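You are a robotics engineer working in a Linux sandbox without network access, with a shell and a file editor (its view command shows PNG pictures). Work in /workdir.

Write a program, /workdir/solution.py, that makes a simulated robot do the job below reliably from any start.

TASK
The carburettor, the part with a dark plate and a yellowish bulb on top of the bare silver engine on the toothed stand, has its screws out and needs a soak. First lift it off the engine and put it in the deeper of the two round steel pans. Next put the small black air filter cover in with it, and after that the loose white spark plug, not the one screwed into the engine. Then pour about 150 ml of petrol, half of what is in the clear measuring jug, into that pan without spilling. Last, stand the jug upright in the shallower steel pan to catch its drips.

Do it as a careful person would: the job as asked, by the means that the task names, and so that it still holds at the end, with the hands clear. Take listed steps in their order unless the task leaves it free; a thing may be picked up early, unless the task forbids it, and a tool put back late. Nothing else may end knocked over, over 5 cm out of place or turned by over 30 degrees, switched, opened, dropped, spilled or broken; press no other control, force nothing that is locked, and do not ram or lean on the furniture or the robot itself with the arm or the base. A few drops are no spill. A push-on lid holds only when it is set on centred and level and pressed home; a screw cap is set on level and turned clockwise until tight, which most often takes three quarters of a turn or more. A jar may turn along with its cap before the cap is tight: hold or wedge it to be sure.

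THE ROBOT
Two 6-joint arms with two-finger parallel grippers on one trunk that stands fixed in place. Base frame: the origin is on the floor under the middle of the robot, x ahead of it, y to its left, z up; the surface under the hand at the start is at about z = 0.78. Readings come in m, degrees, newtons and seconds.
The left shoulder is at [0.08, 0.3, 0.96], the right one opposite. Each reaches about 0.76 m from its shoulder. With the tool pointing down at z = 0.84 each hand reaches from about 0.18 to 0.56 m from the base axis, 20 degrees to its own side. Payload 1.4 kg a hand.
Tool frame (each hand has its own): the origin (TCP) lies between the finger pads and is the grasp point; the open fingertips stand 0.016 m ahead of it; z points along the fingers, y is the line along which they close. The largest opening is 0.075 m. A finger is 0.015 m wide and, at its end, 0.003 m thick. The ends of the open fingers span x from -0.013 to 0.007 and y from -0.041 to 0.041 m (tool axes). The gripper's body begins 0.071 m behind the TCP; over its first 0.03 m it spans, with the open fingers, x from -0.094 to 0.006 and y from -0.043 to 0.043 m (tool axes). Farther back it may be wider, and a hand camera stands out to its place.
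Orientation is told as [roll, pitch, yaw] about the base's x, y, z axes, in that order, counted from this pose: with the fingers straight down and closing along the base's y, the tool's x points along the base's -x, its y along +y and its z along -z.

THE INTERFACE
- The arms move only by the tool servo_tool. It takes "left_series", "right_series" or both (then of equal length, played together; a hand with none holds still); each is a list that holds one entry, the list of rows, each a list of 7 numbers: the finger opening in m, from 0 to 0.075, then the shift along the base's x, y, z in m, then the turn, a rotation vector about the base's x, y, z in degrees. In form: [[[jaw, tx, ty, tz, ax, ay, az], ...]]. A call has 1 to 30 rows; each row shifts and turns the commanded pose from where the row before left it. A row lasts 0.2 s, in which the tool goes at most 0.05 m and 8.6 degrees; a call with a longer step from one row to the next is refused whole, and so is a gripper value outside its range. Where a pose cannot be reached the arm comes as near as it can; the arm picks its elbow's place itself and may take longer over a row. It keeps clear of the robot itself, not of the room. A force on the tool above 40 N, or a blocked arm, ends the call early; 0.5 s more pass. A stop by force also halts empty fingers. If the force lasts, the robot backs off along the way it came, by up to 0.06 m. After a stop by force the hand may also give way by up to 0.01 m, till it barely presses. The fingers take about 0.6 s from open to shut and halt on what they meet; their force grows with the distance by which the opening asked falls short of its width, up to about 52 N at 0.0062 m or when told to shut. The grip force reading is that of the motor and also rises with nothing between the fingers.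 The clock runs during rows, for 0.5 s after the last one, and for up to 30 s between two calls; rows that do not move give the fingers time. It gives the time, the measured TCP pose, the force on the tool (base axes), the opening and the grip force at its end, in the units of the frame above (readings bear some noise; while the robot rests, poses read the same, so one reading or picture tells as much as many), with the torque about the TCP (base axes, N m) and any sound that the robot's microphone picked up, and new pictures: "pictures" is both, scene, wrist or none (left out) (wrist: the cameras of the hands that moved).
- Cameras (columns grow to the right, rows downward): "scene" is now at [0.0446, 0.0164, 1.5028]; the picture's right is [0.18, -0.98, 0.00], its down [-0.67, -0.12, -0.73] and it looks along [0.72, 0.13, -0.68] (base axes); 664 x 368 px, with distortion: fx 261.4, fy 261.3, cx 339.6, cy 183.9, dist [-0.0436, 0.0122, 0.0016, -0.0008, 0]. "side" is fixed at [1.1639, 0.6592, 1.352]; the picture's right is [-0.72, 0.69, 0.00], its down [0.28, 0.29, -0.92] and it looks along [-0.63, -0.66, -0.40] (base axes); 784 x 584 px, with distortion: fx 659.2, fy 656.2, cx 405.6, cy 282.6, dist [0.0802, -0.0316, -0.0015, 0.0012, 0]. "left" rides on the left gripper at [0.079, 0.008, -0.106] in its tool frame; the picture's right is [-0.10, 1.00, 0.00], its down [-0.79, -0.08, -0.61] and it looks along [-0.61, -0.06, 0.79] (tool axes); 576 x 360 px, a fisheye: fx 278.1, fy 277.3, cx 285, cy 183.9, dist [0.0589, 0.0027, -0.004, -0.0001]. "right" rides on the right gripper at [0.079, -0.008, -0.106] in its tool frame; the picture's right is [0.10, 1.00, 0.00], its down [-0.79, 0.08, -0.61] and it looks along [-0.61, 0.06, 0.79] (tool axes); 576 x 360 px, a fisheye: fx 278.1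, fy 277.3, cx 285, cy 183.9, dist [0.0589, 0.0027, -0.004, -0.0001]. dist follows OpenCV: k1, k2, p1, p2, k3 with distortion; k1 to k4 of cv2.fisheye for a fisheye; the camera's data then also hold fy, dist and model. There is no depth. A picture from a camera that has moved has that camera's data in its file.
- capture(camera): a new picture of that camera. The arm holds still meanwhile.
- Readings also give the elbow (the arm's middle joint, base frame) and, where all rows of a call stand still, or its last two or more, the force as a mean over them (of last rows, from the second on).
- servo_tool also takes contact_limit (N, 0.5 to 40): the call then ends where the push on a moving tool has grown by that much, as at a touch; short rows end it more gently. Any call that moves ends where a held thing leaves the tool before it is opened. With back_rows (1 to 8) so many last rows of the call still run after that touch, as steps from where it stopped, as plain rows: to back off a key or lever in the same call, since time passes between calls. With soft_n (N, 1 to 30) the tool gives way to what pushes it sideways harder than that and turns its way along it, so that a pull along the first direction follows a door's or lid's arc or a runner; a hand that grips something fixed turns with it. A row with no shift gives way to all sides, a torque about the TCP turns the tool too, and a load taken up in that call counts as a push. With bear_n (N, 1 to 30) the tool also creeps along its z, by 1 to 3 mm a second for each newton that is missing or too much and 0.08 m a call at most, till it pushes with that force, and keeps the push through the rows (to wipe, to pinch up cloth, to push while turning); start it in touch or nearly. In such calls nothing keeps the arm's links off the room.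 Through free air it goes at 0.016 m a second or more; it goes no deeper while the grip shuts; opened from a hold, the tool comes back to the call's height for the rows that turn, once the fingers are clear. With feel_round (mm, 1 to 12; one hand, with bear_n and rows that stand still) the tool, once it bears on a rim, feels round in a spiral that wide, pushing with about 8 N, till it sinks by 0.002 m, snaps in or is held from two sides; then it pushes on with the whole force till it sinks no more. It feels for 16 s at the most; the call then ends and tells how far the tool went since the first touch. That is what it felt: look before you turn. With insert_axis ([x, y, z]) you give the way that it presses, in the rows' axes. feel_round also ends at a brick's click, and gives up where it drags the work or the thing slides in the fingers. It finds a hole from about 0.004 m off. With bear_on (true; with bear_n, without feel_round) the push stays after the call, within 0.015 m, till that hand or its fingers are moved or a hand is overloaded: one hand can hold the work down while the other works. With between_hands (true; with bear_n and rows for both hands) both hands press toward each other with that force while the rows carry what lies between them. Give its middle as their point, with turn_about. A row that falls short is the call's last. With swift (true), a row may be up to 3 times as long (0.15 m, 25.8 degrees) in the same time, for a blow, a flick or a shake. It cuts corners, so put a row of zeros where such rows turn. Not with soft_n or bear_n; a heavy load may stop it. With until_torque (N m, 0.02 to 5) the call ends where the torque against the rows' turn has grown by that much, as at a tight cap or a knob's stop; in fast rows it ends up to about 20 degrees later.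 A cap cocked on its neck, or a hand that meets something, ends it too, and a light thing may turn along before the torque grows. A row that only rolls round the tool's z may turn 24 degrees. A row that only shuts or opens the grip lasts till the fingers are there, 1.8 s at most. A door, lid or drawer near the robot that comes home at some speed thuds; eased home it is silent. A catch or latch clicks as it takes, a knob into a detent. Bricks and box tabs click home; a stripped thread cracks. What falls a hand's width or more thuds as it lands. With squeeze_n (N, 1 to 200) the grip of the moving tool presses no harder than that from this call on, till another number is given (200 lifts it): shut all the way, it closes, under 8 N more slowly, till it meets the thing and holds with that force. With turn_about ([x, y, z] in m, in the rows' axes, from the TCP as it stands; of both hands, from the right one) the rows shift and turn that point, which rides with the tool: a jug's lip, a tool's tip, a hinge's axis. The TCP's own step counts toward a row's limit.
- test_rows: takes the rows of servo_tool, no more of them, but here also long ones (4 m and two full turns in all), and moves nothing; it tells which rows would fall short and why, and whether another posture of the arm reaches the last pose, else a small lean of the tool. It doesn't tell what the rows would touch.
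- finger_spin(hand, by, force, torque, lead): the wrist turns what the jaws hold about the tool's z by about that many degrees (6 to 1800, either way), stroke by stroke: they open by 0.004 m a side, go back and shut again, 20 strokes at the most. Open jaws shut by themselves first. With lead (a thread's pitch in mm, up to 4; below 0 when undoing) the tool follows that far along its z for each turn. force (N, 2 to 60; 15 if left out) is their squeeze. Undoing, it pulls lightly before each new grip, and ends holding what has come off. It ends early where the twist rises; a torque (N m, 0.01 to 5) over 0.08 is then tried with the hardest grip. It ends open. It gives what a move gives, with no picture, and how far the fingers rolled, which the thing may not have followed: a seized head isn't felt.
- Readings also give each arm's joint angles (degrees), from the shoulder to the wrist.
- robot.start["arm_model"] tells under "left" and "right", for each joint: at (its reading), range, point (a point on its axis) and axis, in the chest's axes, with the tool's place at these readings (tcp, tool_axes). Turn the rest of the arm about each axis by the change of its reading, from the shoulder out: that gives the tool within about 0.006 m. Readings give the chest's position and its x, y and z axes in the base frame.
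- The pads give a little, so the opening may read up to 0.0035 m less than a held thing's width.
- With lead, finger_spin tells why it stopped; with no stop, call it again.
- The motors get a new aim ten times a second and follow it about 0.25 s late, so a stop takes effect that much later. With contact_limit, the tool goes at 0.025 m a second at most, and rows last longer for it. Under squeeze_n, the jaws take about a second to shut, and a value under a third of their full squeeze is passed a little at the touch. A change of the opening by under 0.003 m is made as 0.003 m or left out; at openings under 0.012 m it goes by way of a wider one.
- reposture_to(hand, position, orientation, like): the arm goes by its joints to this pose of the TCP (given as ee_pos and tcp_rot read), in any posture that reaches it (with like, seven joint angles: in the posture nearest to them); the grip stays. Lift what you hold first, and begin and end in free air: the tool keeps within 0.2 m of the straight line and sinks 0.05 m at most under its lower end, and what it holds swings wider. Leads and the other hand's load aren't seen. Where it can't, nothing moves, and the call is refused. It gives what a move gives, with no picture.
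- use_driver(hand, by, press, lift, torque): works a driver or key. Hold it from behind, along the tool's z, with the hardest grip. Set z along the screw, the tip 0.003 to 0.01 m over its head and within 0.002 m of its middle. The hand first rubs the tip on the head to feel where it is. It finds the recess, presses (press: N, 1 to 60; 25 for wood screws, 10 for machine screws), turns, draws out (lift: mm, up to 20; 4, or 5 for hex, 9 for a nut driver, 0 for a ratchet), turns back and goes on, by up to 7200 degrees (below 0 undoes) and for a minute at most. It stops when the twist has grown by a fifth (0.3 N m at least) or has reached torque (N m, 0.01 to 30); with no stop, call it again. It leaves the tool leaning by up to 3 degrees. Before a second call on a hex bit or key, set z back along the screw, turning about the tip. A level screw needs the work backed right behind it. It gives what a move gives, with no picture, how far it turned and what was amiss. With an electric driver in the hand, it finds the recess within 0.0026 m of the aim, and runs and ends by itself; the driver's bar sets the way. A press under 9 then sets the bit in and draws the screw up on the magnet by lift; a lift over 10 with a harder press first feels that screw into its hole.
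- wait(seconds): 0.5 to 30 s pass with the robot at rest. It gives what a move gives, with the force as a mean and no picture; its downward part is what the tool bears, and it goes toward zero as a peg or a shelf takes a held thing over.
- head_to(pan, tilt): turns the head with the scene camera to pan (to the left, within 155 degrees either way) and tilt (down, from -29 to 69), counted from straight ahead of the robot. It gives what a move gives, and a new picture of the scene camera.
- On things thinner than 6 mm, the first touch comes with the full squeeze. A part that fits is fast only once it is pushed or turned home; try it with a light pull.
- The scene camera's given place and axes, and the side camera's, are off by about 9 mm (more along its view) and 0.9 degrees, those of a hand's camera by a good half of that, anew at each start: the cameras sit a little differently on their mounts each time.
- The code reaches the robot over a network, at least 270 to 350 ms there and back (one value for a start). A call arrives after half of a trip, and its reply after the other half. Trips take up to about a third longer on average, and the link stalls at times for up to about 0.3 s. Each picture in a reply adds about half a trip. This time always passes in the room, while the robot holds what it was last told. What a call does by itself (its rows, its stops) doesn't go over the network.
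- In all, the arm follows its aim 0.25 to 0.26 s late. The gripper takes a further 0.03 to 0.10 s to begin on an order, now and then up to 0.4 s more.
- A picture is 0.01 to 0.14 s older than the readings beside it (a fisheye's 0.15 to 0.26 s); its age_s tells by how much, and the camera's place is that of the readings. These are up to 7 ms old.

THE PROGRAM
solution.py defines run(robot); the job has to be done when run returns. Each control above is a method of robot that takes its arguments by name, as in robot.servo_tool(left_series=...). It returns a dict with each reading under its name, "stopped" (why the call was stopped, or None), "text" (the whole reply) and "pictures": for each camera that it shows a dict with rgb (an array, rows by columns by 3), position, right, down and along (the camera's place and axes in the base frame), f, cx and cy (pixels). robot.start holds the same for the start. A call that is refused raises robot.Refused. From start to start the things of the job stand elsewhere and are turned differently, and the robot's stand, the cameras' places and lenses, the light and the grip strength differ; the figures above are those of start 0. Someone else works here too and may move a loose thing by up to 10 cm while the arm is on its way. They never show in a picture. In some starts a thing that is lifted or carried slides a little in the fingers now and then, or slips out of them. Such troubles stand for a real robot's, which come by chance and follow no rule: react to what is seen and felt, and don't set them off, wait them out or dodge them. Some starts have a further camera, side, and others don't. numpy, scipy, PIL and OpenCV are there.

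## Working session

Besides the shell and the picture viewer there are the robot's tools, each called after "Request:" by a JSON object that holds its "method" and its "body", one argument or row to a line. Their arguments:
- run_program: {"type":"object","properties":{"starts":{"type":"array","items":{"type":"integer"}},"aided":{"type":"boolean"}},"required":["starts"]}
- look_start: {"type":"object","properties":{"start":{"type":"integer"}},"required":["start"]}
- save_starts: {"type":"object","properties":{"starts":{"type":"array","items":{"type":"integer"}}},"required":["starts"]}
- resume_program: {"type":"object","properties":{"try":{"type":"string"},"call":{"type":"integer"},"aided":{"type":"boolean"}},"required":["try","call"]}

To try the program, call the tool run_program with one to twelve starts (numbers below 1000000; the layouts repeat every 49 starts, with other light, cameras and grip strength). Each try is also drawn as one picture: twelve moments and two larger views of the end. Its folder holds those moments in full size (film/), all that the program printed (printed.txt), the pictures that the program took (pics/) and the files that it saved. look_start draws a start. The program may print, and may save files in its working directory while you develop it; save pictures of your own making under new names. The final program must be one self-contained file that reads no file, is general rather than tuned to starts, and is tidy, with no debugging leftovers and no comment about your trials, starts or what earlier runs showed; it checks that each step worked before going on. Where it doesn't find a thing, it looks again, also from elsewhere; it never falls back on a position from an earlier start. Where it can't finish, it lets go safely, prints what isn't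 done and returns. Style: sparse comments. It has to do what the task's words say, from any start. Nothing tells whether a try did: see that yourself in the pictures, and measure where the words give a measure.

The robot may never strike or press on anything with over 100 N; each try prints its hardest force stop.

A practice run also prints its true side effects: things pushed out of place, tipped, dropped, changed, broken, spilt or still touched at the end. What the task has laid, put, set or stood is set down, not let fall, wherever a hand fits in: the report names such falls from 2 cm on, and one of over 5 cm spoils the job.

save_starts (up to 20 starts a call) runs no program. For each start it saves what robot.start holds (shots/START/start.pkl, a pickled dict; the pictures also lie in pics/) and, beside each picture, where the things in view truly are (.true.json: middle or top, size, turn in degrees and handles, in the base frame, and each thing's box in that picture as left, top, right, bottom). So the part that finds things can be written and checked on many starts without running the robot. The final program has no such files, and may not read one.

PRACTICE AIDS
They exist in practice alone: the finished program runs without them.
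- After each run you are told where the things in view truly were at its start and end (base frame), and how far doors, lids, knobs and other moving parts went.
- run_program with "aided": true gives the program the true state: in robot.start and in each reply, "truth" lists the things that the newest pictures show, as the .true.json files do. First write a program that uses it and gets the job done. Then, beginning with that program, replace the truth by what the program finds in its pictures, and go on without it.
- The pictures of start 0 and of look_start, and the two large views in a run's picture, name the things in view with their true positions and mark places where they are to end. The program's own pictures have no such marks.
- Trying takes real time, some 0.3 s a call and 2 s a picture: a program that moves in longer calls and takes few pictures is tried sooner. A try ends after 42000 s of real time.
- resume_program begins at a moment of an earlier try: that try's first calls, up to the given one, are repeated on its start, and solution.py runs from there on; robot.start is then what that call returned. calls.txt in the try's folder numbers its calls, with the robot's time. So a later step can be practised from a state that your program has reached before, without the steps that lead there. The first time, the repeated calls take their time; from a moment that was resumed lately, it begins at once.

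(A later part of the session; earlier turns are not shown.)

```bash
cd /workdir; cat src/e_fit.py src/f_things.py
```

```text
from d_plan import *
# Kinds of marks: any edge, a step in brightness, a step in yellowness, red print.
EDGE, LIGHT, WARM, RED = range(4)
BINS = 8
YELLOW = np.float32([-3.2, 7.2, -4.0])


def ring(r, z, at=(0, 0), n=32):
    a = np.linspace(0, 2 * np.pi, n + 1)
    return np.c_[at[0] + r * np.cos(a), at[1] + r * np.sin(a), np.full(n + 1, z)]


def loop(corners, z):
    return np.array([(x, y, z) for x, y in list(corners) + [corners[0]]])


def square(half, step):
    u = np.arange(-round(half / step), round(half / step) + 1) * step
    return np.stack(np.meshgrid(u, u, [0.0]), -1).reshape(-1, 3)


def corners_of(solid):
    kind, a, b = solid[:3]
    if kind == "box":
        return np.stack(np.meshgrid(*zip(a, b)), -1).reshape(-1, 3)
    if kind == "prism":
        return np.vstack([loop(a, z) for z in b])
    if kind == "drum":
        return np.vstack([ring(a, z) for z in b])
    if kind == "wall":
        return np.vstack([ring(r + solid[3], z) for r, z in (a, b)])
    ball = np.vstack([ring(math.cos(t), math.sin(t), n=12) for t in np.linspace(-1.4, 1.4, 7)]) * solid[3]
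    return np.vstack([ball + a, ball + b])


def thinned(points, cell):
    return points[np.unique(np.round(points / cell).astype(int), axis=0, return_index=True)[1]]


def facing(direction):
    z = unit(direction)
    x = unit(np.cross(z, UP if abs(z[2]) < 0.999 else (1, 0, 0)))
    return np.array([x, np.cross(z, x), z]).T


def in_sight(distance, points, eye, depth):
    rays = eye - points
    rays /= np.linalg.norm(rays, axis=1)[:, None]
    steps = np.arange(0.0, min(depth, np.linalg.norm(eye - points.mean(0)) - 0.03), 0.0035)
    return distance(points[:, None] + rays[:, None] * steps[:, None]).min(1, initial=1) > -0.001


class Shape:
    """A thing's solids, and the marks that their outlines and its painted or creased lines leave in a picture."""

    def __init__(self, parts, lines=(), clear=False):
        self.solids = [solid for solid, _ in parts]
        self.parts = [(corners_of(solid), marks) for solid, marks in parts]
        self.lines = [(np.array(points, float), marks) for points, marks in lines]
        self.clear = clear
        points = np.vstack([p for p, _ in self.parts])
        self.hull = points[ConvexHull(points).vertices]
        self.middle = (points.min(0) + points.max(0)) / 2
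        self.radius = np.linalg.norm(points - self.middle, axis=1).max()

    def distance(self, points):
        return np.min([solid_distance(solid, points) for solid in self.solids], 0)

    def skin(self, cell):
        """Points all over the surface."""
        spans = [np.arange(a, b + 0.001, 0.002) for a, b in zip(self.hull.min(0), self.hull.max(0))]
        points = np.stack(np.meshgrid(*spans), -1).reshape(-1, 3)
        return thinned(np.vstack([self.hull, points[np.abs(self.distance(points)) < 0.001]]), cell)

    def marks(self, eye, spacing):
        """Rows of point, tangent, kind and weight, as seen from the eye; all in the thing's axes."""
        axes = facing(self.middle - eye)

        def flat(points):
            local = (points - eye) @ axes
            return local[:, :2] / local[:, 2:] * np.linalg.norm(self.middle - eye)

        curves = list(self.lines)
        for points, marks in self.parts:
            order = cv2.convexHull(flat(points).astype(np.float32) * 1000, clockwise=True, returnPoints=False)[:, 0]
            curves.append((points[np.r_[order, order[0]]], marks))
        rows = []
        for points, marks in curves:
            run = np.r_[0, np.cumsum(np.linalg.norm(np.diff(flat(points), axis=0), axis=1) + 1e-9)]
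            n = max(min(len(points), 10), round(run[-1] / spacing))
            at = np.interp((np.arange(n) + 0.5) / n * run[-1], run, np.arange(len(run)))
            along = np.diff(points, axis=0)[at.astype(int)]
            spots = points[at.astype(int)] + along * (at % 1)[:, None]
            rows += [np.c_[spots, along, np.full(n, kind), np.full(n, weight * run[-1] / n)]
                     for kind, weight in marks.items()]
        rows = np.vstack(rows)
        return rows[in_sight(self.distance, rows[:, :3], eye, 0.001 if self.clear else 1.6 * self.radius)]


def edge_filters():
    y, x = np.mgrid[-6:7, -6:7].astype(np.float32)
    for a in np.arange(BINS) * np.pi / BINS:
        along, across = x * math.cos(a) + y * math.sin(a), x * math.sin(a) - y * math.cos(a)
        kernel = across * np.exp(-along ** 2 / 12.5 - across ** 2 / 2)
        yield 2 * kernel / np.abs(kernel).sum()


def blurred(image, sigma):
    if sigma > 3:
        size = (2 * round(sigma * 1.2) + 1,) * 2
        return cv2.blur(cv2.blur(image, size), size)
    return cv2.GaussianBlur(image, (0, 0), sigma)


class Patch:
    """The part of a picture that shows a ball of space, as maps of the marks found there."""

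    def __init__(self, view, centre, radius, cell=0.0007):
        self.view = view
        self.far = np.linalg.norm(centre - view.eye)
        self.axes = facing(centre - view.eye)
        wide = math.tan(math.asin(min(radius / self.far, 0.8)))
        self.f = min(1.2 * view.f[0], self.far / cell, 170 / wide)
        self.half = int(wide * self.f) + 6
        u = np.arange(-self.half, self.half + 1) / self.f
        px = view.project(np.dstack(np.meshgrid(u, u) + (np.ones((len(u),) * 2),)) @ self.axes.T + view.eye)
        self.valid = view.inside(px) * sample(view.clear(), px, cv2.INTER_NEAREST).astype(np.float32)
        rgb = blurred(view.rgb, 0.5 * view.f[0] / self.f) if self.f < 0.8 * view.f[0] else view.rgb
        self.rgb = sample(rgb, px, cv2.INTER_CUBIC)
        self.log = np.log(self.rgb + np.float32(14))
        self.grey = self.log.mean(2)
        edges = np.abs([cv2.filter2D(self.grey, -1, kernel) for kernel in edge_filters()]) * self.valid
        strongest = edges.max(0)
        edges *= (edges / (strongest + 1e-6)) ** 2
        self.edges = np.tanh(edges / (0.02 + 1.5 * blurred(strongest, 3)))
        self.cache = {}

    def maps(self, kind, slack):
        if (kind, slack) in self.cache:
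            return self.cache[kind, slack]
        r = slack * self.f / self.far
        if kind in (LIGHT, WARM):
            sigma = max(0.8 * r, 1.0)
            level = blurred(self.grey / 0.4 if kind == LIGHT else self.log @ YELLOW, sigma)
            gy, gx = np.float32(2.5 * sigma) * np.array(np.gradient(level))
            maps = [np.tanh(gx * math.sin(a) - gy * math.cos(a)) for a in np.arange(BINS) * np.pi / BINS]
        else:
            maps = self.edges
            if kind == RED:
                size = 2 * round(0.003 * self.f / self.far) + 3
                red = cv2.morphologyEx(blurred(self.log[..., 0] - self.log[..., 1], 1.0), cv2.MORPH_TOPHAT,
                                       np.ones((size, size)))
                maps = [np.tanh((red / 0.08) ** 2) * self.valid]
            disc = cv2.getStructuringElement(cv2.MORPH_ELLIPSE, (2 * round(0.5 * r) + 1,) * 2)
            maps = [blurred(cv2.dilate(m, disc), max(0.45 * r, 0.6)) for m in maps]
            maps = [1.6 * (m - blurred(m, 2 * r + 4)) for m in maps]
        self.cache[kind, slack] = np.vstack([m * self.valid for m in maps])
        return self.cache[kind, slack]

    def scorer(self, shape, T, slack, blocked=None):
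        """A function that rates poses near T by the marks found, and the share of the marks in view."""
        rows = shape.marks(apply(inv(T), self.view.eye), max(shape.radius / 20, slack * shape.radius / 0.05))
        if not len(rows):
            return lambda poses: np.zeros(len(poses)), 0.0
        rows[:, 7] /= np.abs(rows[:, 7]).sum()
        if blocked is not None:
            rows[:, 7] *= in_sight(blocked, apply(T, rows[:, :3]), self.view.eye, 0.3)
        local = (apply(T, rows[:, :3]) - self.view.eye) @ self.axes
        along = rows[:, 3:6] @ T[:3, :3].T @ self.axes
        along = along[:, :2] * local[:, 2:] - local[:, :2] * along[:, 2:]
        way = np.round(np.arctan2(along[:, 1], along[:, 0]) / np.pi * BINS).astype(int) % (2 * BINS)
        kinds, size = rows[:, 6].astype(int), 2 * self.half + 1
        weights = np.float32(rows[:, 7] * np.where((way >= BINS) & np.isin(kinds, (LIGHT, WARM)), -1, 1))
        offsets = np.float32((way % BINS) * size * (kinds != RED))
        points = np.float32(np.c_[rows[:, :3], np.ones(len(rows))].T)
        camera = np.array([[self.f, 0, self.half], [0, self.f, self.half], [0, 0, 1]]) @ inv(
            pose(self.axes, self.view.eye))[:3]

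        def rate(poses):
            cameras = np.float32(camera @ poses).reshape(-1, 4)
            total = 0
            for kind in set(kinds):
                some = kinds == kind
                x, y, z = (cameras @ points[:, some]).reshape(len(poses), 3, -1).transpose(1, 0, 2)
                z = np.maximum(z, 0.01)
                total += cv2.remap(self.maps(kind, slack), x / z, np.clip(y / z, 0, size - 1) + offsets[some],
                                   cv2.INTER_LINEAR) @ weights[some]
            return total

        seen = sample(self.valid, local[:, :2] / local[:, 2:] * self.f + self.half)
        return rate, float(seen @ np.abs(weights))


def patches_of(views, centre, radius, cell=0.0007):
    return [Patch(v, centre, radius, cell) for v in views
            if v.inside(v.project(centre), -20) and unit(centre - v.eye) @ v.pose[:3, 2] > 0.4]


def search(shape, views, poses, shifts, slack, keep=1):
    """Tries every pose at every shift. Gives the best few that differ, with their scores."""
    centre = apply(poses[0], shape.middle)
    patches = patches_of(views, centre, shape.radius + np.linalg.norm(shifts, axis=1).max() + 0.01, slack / 3)
    found = []
    for T in poses if patches else ():
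        tries = np.tile(T, (len(shifts), 1, 1))
        tries[:, :3, 3] += shifts
        scores = np.mean([p.scorer(shape, T, slack)[0](tries) for p in patches], 0)
        found.append((scores.max(), tries[scores.argmax()]))
    return distinct(found, keep)


def distinct(found, keep, far=0.015, angle=35):
    best = []
    for score, T in sorted(found, key=lambda f: -f[0]):
        if len(best) < keep and all(np.greater(gap(T, other), (far, angle)).any() for _, other in best):
            best.append((score, T))
    return best


def fit(shape, views, T, shift, turn, pivot=None, blocked=None, slacks=(0.005, 0.0025, 0.001)):
    """Moves a pose by about the given shifts (m) and turns (degrees) to where the marks agree best."""
    spread = np.r_[np.radians(np.ones(3) * turn), np.ones(3) * shift]
    start, centre = T, apply(T, shape.middle)
    patches = patches_of(views, centre, shape.radius + 2.5 * spread[3:].max() + 0.012)
    pivot = centre if pivot is None else pivot
    rng = np.random.default_rng(0)

    def poses(z):
        x = z * spread
        R = Rotation.from_rotvec(x[:, :3]).as_matrix()
        out = np.tile(start, (len(z), 1, 1))
        out[:, :3, :3], out[:, :3, 3] = R @ start[:3, :3], R @ (start[:3, 3] - pivot) + pivot + x[:, 3:]
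        return out

    mean, cov, score = np.zeros(6), np.eye(6) / 3, 0.0
    for slack in slacks if patches else ():
        rates, seen = zip(*[p.scorer(shape, T, slack, blocked) for p in patches])
        cov = 3 * cov + 0.003 * np.eye(6)
        for count in (500, 200, 200, 200):
            z = mean + rng.normal(size=(count, 6)) @ np.linalg.cholesky(cov).T
            scores = sum(rate(poses(z)) for rate in rates) / max(sum(seen), 0.4 * len(seen))
            elite = z[np.argsort(0.003 * (z ** 2).sum(1) - scores)[:20]]
            mean, cov = elite.mean(0), 0.8 * np.cov(elite.T) + 0.2 * cov
        T, score = poses(mean[None])[0], float(scores.max())
    return score, T
from e_fit import *
PLAIN, DARK = {EDGE: 1}, {EDGE: 0.7, LIGHT: -0.7}
PLATE = np.array([(-0.0387, -0.033), (-0.036, -0.039), (-0.030, -0.0415), (0.014, -0.0415), (0.020, -0.039),
                  (0.0225, -0.033), (0.0225, 0.0315), (0.020, 0.0385), (0.014, 0.0415), (0.002, 0.0415),
                  (-0.008, 0.0375), (-0.033, 0.0143), (-0.0387, 0.0043)])
FLANGE = np.array([(0.0165, -0.0424), (0.0205, -0.0374), (0.028, 0), (0.0312, 0.0407), (-0.0312, 0.0407),
                   (-0.028, 0), (-0.0205, -0.0374), (-0.0165, -0.0424)])


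def oblong(x0, y0, x1, y1, z):
    return loop([(x0, y0), (x1, y0), (x1, y1), (x0, y1)], z)


CARB = Shape([(("prism", PLATE, (0.0286, 0.037)), {EDGE: 1, LIGHT: -0.3}),
              (("box", (-0.0135, -0.0066, 0), (0.032, 0.032, 0.029)), {LIGHT: -0.4}),
              (("rod", (0.0315, 0.015, 0.0165), (0.0365, 0.015, 0.0165), 0.0084), {WARM: 2.5}),
              (("rod", (-0.012, -0.048, 0.024), (-0.012, -0.048, 0.0277), 0.0061), {WARM: 2.5}),
              (("box", (0.005, 0.03, 0.006), (0.036, 0.048, 0.024)), {})],
             [(loop(PLATE, 0.037), {EDGE: 0.5}), (ring(0.0052, 0.0364, (0.0053, 0.0153)), {LIGHT: -1.5}),
              (oblong(-0.0155, -0.0365, -0.004, -0.0295, 0.0364), {LIGHT: 1}),
              (oblong(0.003, -0.0325, 0.0135, -0.0265, 0.0364), {LIGHT: 1})])
BULB = Shape([(("rod", (0, 0, 0), (0, 0, 0.001), 0.0084), {WARM: 1, LIGHT: 0.5})])
BULB_AT, SEAT = np.array([0.035, 0.015, 0.0165]), 0.251
ON_ENGINE = pose(p=(-0.010, -0.003, SEAT))
ENGINE = Shape([(("rod", heading(a) * 0.07 + UP * 0.12, heading(a) * 0.102 + UP * 0.005, 0.0055), DARK)
                for a in (11, 101, 191, 281)]
               + [(("drum", 0.094, (0.127, 0.133)), {}),
                  (("box", (-0.071, -0.091, 0.14), (0.048, 0.069, 0.243)), {}),
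                  (("box", (-0.055, -0.063, 0.14), (0.04, -0.025, 0.266)), {}),
                  (("rod", (0.006, 0.057, 0.19), (0.006, 0.097, 0.19), 0.012), {}),
                  (("rod", (-0.031, 0.067, 0.238), (-0.108, 0.028, 0.228), 0.008), {}),
                  (("rod", (-0.108, 0.028, 0.228), (-0.154, -0.028, 0.164), 0.008), {})],
               [(ring(0.0885, 0.1335), {EDGE: 1, LIGHT: 1})])
COVER = Shape([(("prism", FLANGE, (0, 0.0136)), DARK),
               (("box", (-0.017, -0.027, 0.0106), (0.017, 0.0372, 0.0266)), DARK)],
              [(ring(0.005, 0.0285, (0, -0.0185)), {EDGE: 1.2, LIGHT: -1.2})])
PLUG = Shape([(("drum", 0.0026, (-0.0245, -0.016)), {EDGE: 0.5}),
              (("drum", 0.0055, (-0.018, 0.002)), {EDGE: 0.7, LIGHT: 1}),
              (("drum", 0.0095, (0, 0.007)), {EDGE: 0.5}),
              (("drum", 0.0075, (0.005, 0.012)), {EDGE: 0.5}),
              (("drum", 0.0065, (0.011, 0.0225)), {EDGE: 0.5, LIGHT: -1})])
TIN = Shape([(("wall", (0.0735, 0.003), (0.080, 0.054), 0.003), {}), (("drum", 0.072, (0, 0.004)), {})],
            [(ring(0.0828, 0.0572), PLAIN), (ring(0.0772, 0.0565), {EDGE: 0.5, LIGHT: -0.5}),
             (ring(0.0703, 0.0045), {EDGE: 0.3, LIGHT: 0.7})])
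DISH = Shape([(("wall", (0.0655, 0.012), (0.0715, 0.039), 0.002), {EDGE: 0.5}), (("drum", 0.06, (0, 0.013)), {})],
             [(ring(0.0724, 0.0408), {EDGE: 1, LIGHT: -0.3}), (ring(0.0635, 0.0135), {EDGE: 0.4})])
SCALE_ML = np.arange(9) * 125.0
SCALE_Z = np.array([0.0035, 0.021, 0.0375, 0.053, 0.068, 0.0822, 0.096, 0.109, 0.122])
SPOUT = np.array([-0.0695, 0, 0.145])
AROUND = np.arange(0, 361, 6)


def jug_wall(degrees, z):
    a, z = np.broadcast_arrays(np.radians(degrees), z)
    r = 0.047 + 0.0868 * z
    return np.stack([r * np.cos(a), r * np.sin(a), z], -1)


def jug_shape():
    rim = jug_wall(AROUND, 0.144) - np.outer(np.exp(-((AROUND - 180) / 17) ** 2), (0.01, 0, 0))
    lines = [(rim, PLAIN)]
    for k, z in enumerate(SCALE_Z[1:]):
        lines.append((jug_wall((-113, -107, -95 if k % 2 else -102), z), {RED: 1}))
        lines += [(jug_wall((-91, -85, -69 if k == 7 else -78), z + dz), {RED: 1}) for dz in (-0.002, 0.002) if k % 2]
    hook = [(0.093, 0, 0.036), (0.0955, 0, 0.12), (0.088, 0, 0.1315), (0.06, 0, 0.135)]
    return Shape([(("wall", (0.046, 0.001), (0.0585, 0.144), 0.001), {EDGE: 0.8})]
                 + [(("rod", a, b, np.array([0.005, 0.0095, 0.005])), {EDGE: 1.2}) for a, b in zip(hook, hook[1:])],
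                 lines, clear=True)


JUG = jug_shape()


def petrol_lines(up, volumes):
    """Where the surface meets the jug's wall at each volume (ml), with up given in the jug's axes."""
    r, a, ml = np.meshgrid(np.sqrt((np.arange(12) + 0.5) / 12), AROUND[1:], np.arange(2.5, 1240, 5))
    drops = jug_wall(a, np.interp(ml, np.r_[SCALE_ML, 1240], np.r_[SCALE_Z, 0.144]))
    drops[..., :2] *= r[..., None]
    low, high = (jug_wall(AROUND, z) * (0.972, 0.972, 1) for z in (SCALE_Z[0], 0.144))
    for level in np.quantile(drops @ up, np.divide(volumes, 1240)):
        share = (level - low @ up) / ((high - low) @ up)
        yield (low + (high - low) * share[:, None])[share > 0]


def resting_poses(shape, centre):
    """The ways in which a shape with this centre of mass can lie, the most upright first."""
    planes = ConvexHull(shape.hull).equations
    heights = -planes @ np.r_[centre, 1]
    feet = centre + planes[:, :3] * heights[:, None]
    stable = (feet @ planes[:, :3].T + planes[:, 3]).max(1) < 0.003
    rests = []
    for k in np.argsort(heights):
        up = -planes[k, :3]
        if stable[k] and all(up @ T[2, :3] < 0.94 for T in rests):
            R = np.eye(3) if up[2] > 0.999 else facing(up).T
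            rests.append(pose(R, np.r_[-(R @ shape.middle)[:2], -planes[k, 3]]))
    return sorted(rests, key=lambda T: -T[2, 2])


# least: the score from which a match counts; pinches: (cost, point, axis along which the fingers close)
Kind = namedtuple("Kind", "label shape least yaws rests pinches opening", defaults=([np.eye(4)], (), JAW))
X, Y, Z = np.eye(3)
KINDS = {
    "carb": Kind("carburettor", CARB, 0.25, range(0, 360, 12), resting_poses(CARB, (0.003, 0.005, 0.022)),
                 [(0, (-0.008, -0.022, 0.0355), X), (6, (-0.005, 0.013, 0.016), Y), (6, (0.006, 0.012, 0.0185), Z),
                  (12, (-0.01, -0.024, 0.033), Z)]),
    "cover": Kind("air filter cover", COVER, 0.3, range(0, 360, 12), resting_poses(COVER, (0, 0.003, 0.011)),
                  [(0, (0, 0.005, 0.008), X), (6, (0, 0.003, 0.0133), Z)]),
    "plug": Kind("spark plug", PLUG, 0.3, range(0, 360, 15), [pose(rot(Y * np.pi / 2), UP * 0.009)],
                 [(0, (0, 0, 0.004), heading(a)) for a in (90, 60, 120)], 0.04),
    "tin": Kind("deep pan", TIN, 0.3, [0]),
    "dish": Kind("shallow pan", DISH, 0.3, [0]),
    "jug": Kind("measuring jug", JUG, 0.2, range(0, 360, 6))}
```

```bash
cd /workdir; cat src/g_scene.py
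```

```text
from f_things import *
PARTS = ("carb", "cover", "plug")
TILES = np.stack(np.meshgrid(np.arange(0.3, 0.9, 0.16), np.arange(-0.56, 0.6, 0.16), BENCH), -1).reshape(-1, 3)
AHEAD = (0, 52)


def best_of(found):
    return max(found, key=lambda f: f[0], default=(0.0, None))


def lying(kind, ground, rests, every=1):
    return [pose(rot_z(yaw), ground) @ rest for rest in rests for yaw in kind.yaws[::every]]


def scan(shape, view, poses, step):
    """The best match on each tile of the bench."""
    return [found for tile in TILES
            for found in search(shape, [view], [shifted(T, tile) for T in poses], square(0.08, step), step)]


def in_hand(shape, shots, H):
    """A held thing's pose in the tool's axes. It is taken to have slid only where that fits clearly better."""
    views, pads = [shot.from_tool() for shot in shots], np.zeros(3)
    score, kept = fit(shape, views, H, (0.003, 0.002, 0.003), 3, pads)
    tries = search(shape, views, [pose(rot(Y * a)) @ H for a in np.radians(np.arange(-28, 29, 7))],
                   square(0.024, 0.002)[:, [0, 2, 1]], 0.003, keep=3)
    better, slid = best_of(fit(shape, views, T, (0.005, 0.002, 0.005), (3, 8, 3), pads) for _, T in tries)
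    return slid if better > score + 0.08 else kept


def petrol_in(shots, H):
    """How well the surface shows in the held jug, and the volume (ml) under it."""
    volumes = np.arange(40, 460, 4)
    scores = np.zeros(len(volumes))
    for shot in shots:
        patch = Patch(shot.from_tool(), apply(H, UP * 0.05), 0.09)
        for k, outline in enumerate(petrol_lines((shot.tool @ H)[2, :3], volumes)):
            surface = Shape([(JUG.solids[0], {})], [(outline, PLAIN)], clear=True)
            scores[k] += patch.scorer(surface, H, 0.0015)[0](H[None])[0] / len(shots)
    return scores.max(), float(volumes[scores.argmax()])


class Scene(World):
    """Finds the things in pictures and keeps track of where they are."""

    def __init__(self, rig):
        super().__init__()
        self.rig = rig
        self.before = {}

    def where(self, name):
        return self.things[name][0]

    def middle(self, name):
        return apply(self.where(name), KINDS[name].shape.middle)

    def in_tin(self, name):
        offset = self.middle(name) - self.where("tin")[:3, 3]
        return np.hypot(*offset[:2]) < 0.072 and offset[2] < 0.085

    def note(self, name, T):
        if name == "tin" and name in self.things:
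            for part in [part for part in PARTS if part in self.things and self.in_tin(part)]:
                self.note(part, shifted(self.where(part), T[:3, 3] - self.where(name)[:3, 3]))
        if name == "carb" and name not in self.before:
            stand = pose(rot_z(bearing(T[:3, 0])), np.r_[T[:2, 3], BENCH + SEAT]) @ inv(ON_ENGINE)
            self.things["engine"] = (stand, ENGINE.solids)
        self.things[name] = (T, KINDS[name].shape.solids)

    def hiding(self, name):
        return lambda points: self.distance(points, (name, "bench", "trunk", "jug")) + 0.002

    def look(self, pan=None, tilt=None):
        """A picture from the head, with the arms masked."""
        rig = self.rig
        reply = rig.call("capture", camera="scene") if pan is None else rig.call("head_to", pan=pan, tilt=tilt)
        view = rig.cal.place(View(reply["pictures"]["scene"]))
        for arm in rig.arms:
            centres, radii = arm_balls(arm, arm.q[None])
            view.balls += tuple(zip(centres[0, radii > 0], radii[radii > 0]))
        return view

    def find_edge(self, view):
        xs = np.arange(0.19, 0.45, 0.004)
        grid = np.stack(np.meshgrid(xs, np.linspace(-0.5, 0.5, 60), BENCH), -1)[:, :, 0]
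        grey = np.log(sample(view.rgb, view.project(grid)).mean(2) + 12)
        self.edge = xs[1 + np.median(grey[:, 2:] - grey[:, :-2], 0).argmax()]

    def on_engine(self, view):
        """Likely poses of the carburettor: a yellow bulb within reach, with the plate and the stand that go with it."""
        bulbs = [f for f in scan(BULB, view, [pose(p=UP * (SEAT + BULB_AT[2]))], 0.003)
                 if min(np.hypot(*(f[1][:2, 3] - arm.foot[:2])) for arm in self.rig.arms) < 0.62]
        for bulb, B in distinct(bulbs, 4):
            turned = [B @ pose(rot_z(yaw)) @ pose(p=-BULB_AT) for yaw in range(0, 360, 8)]
            for plate, T in search(CARB, [view], turned, square(0.004, 0.002), 0.003, keep=3):
                stands = [T @ pose(rot_z(yaw)) @ inv(ON_ENGINE) for yaw in (-6, 0, 6)]
                yield bulb / 2 + plate + best_of(search(ENGINE, [view], stands, square(0.008, 0.002), 0.004))[0], T

    def changes(self, name, view):
        """Places where the bench looks different since a thing was picked up, with their sizes."""
        before = self.before[name]
        rays = view.rays(np.dstack(np.meshgrid(np.arange(view.w), np.arange(view.h))))
        px = before.project(view.eye + rays)
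        now, then = (blurred(np.log(rgb + np.float32(14)), 0.8) for rgb in (view.rgb, sample(before.rgb, px)))
        now -= np.median(now - then, (0, 1))
        near = np.ones((3, 3), np.uint8)
        change = np.maximum(now - cv2.dilate(then, near), cv2.erode(then, near) - now).max(2)
        change *= before.inside(px) * view.clear() * sample(before.clear(), px)
        labels, count = ndimage.label(cv2.morphologyEx(np.uint8(change > 0.1), cv2.MORPH_CLOSE, near, iterations=2))
        for k in np.argsort(-ndimage.sum(change, labels, range(1, count + 1)))[:8]:
            rows, cols = np.nonzero(labels == k + 1)
            path = view.eye + np.arange(0.3, 1.25, 0.003)[:, None] * rays[int(rows.mean()), int(cols.mean())]
            for skip in ((name, "trunk"), set(self.things) - {"bench"}) if len(rows) > 8 else ():
                for spot in path[self.distance(path, skip) < 0.014][:1]:
                    yield np.r_[spot[:2], BENCH if spot[2] < BENCH + 0.016 else spot[2] - 0.012]

    def guesses(self, name, view):
        """Poses at which the head's picture may show a thing, the likeliest first."""
        kind = KINDS[name]
        if name in self.before:
            places = list(thinned(np.array([self.ground(name, self.where(name)), *self.changes(name, view)]), 0.01))
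            found = [f for ground in places for f in
                     search(kind.shape, [view], lying(kind, ground, kind.rests, 2), square(0.036, 0.004), 0.004)]
        elif name == "carb":
            found = self.on_engine(view)
        else:
            poses = lying(kind, np.zeros(3), kind.rests[:1], max(1, len(kind.yaws) // 15))
            found = [(score + 0.2 * in_sight(self.hiding(name), apply(T, [kind.shape.middle]), view.eye, 0.5)[0], T)
                     for score, T in scan(kind.shape, view, poses, 0.004)]
        return [T for _, T in distinct(found, 3, 0.05, 360)]

    @staticmethod
    def ground(name, T):
        shape = KINDS[name].shape
        centre = apply(T, shape.middle) if name in PARTS else T[:3, 3]
        return np.r_[centre[:2], max(apply(T, shape.hull)[:, 2].min(), BENCH)]

    def identify(self, name, views, guess):
        """The score and pose of the best match near a guess. What has been handled may lie any way up, or lean."""
        kind, ground, handled = KINDS[name], self.ground(name, guess), name in self.before
        raised = ground[2] > BENCH + 0.003
        shifts = np.vstack([square(0.03, 0.003) + UP * z for z in ((-0.016, -0.008, 0, 0.008, 0.016)
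                                                                    if raised and handled else (0,))])
        tries = search(kind.shape, views, lying(kind, ground, kind.rests if handled else kind.rests[:1]),
                       shifts, 0.004, keep=6 if handled else 3)
        hiding = self.hiding(name)
        found = [fit(kind.shape, views, T, (0.005, 0.005, 0.004 if raised else 0.0005), (0.5, 0.5, 8), blocked=hiding)
                 for _, T in tries]
        for _, T in tries if handled else ():
            score, T = fit(kind.shape, views, T, 0.008, 15, blocked=hiding)
            found.append((score - 0.03, T))
        return best_of(found)

    def track(self, name, shot, head):
        """Updates a thing's pose from a hand's and the head's picture. Tells whether it has been moved."""
        kind, T, hiding = KINDS[name], self.where(name), self.hiding(name)
        views, spread = [shot, head], ((0.004, 0.004, 0.001), (0.3, 0.3, 3))
        here = fit(kind.shape, views, T, *spread, blocked=hiding)[0]
        tries = [f for tile in square(0.076, 0.076)
                 for f in search(kind.shape, views, [shifted(T, tile)], square(0.04, 0.004), 0.004)]
        there, other = best_of(fit(kind.shape, views, U, *spread, blocked=hiding) for _, U in distinct(tries, 2))
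        if there > max(here + 0.05, 0.8 * kind.least) and gap(T, other)[0] > 0.012:
            self.note(name, other)
            return True
        if here < 0.5 * kind.least:
            raise Trouble(f"the {kind.label} is not where it was")
        score, T = fit(kind.shape, [shot], T, *spread, blocked=hiding)
        if score > 0.8 * kind.least:
            self.note(name, T)
        return False
```

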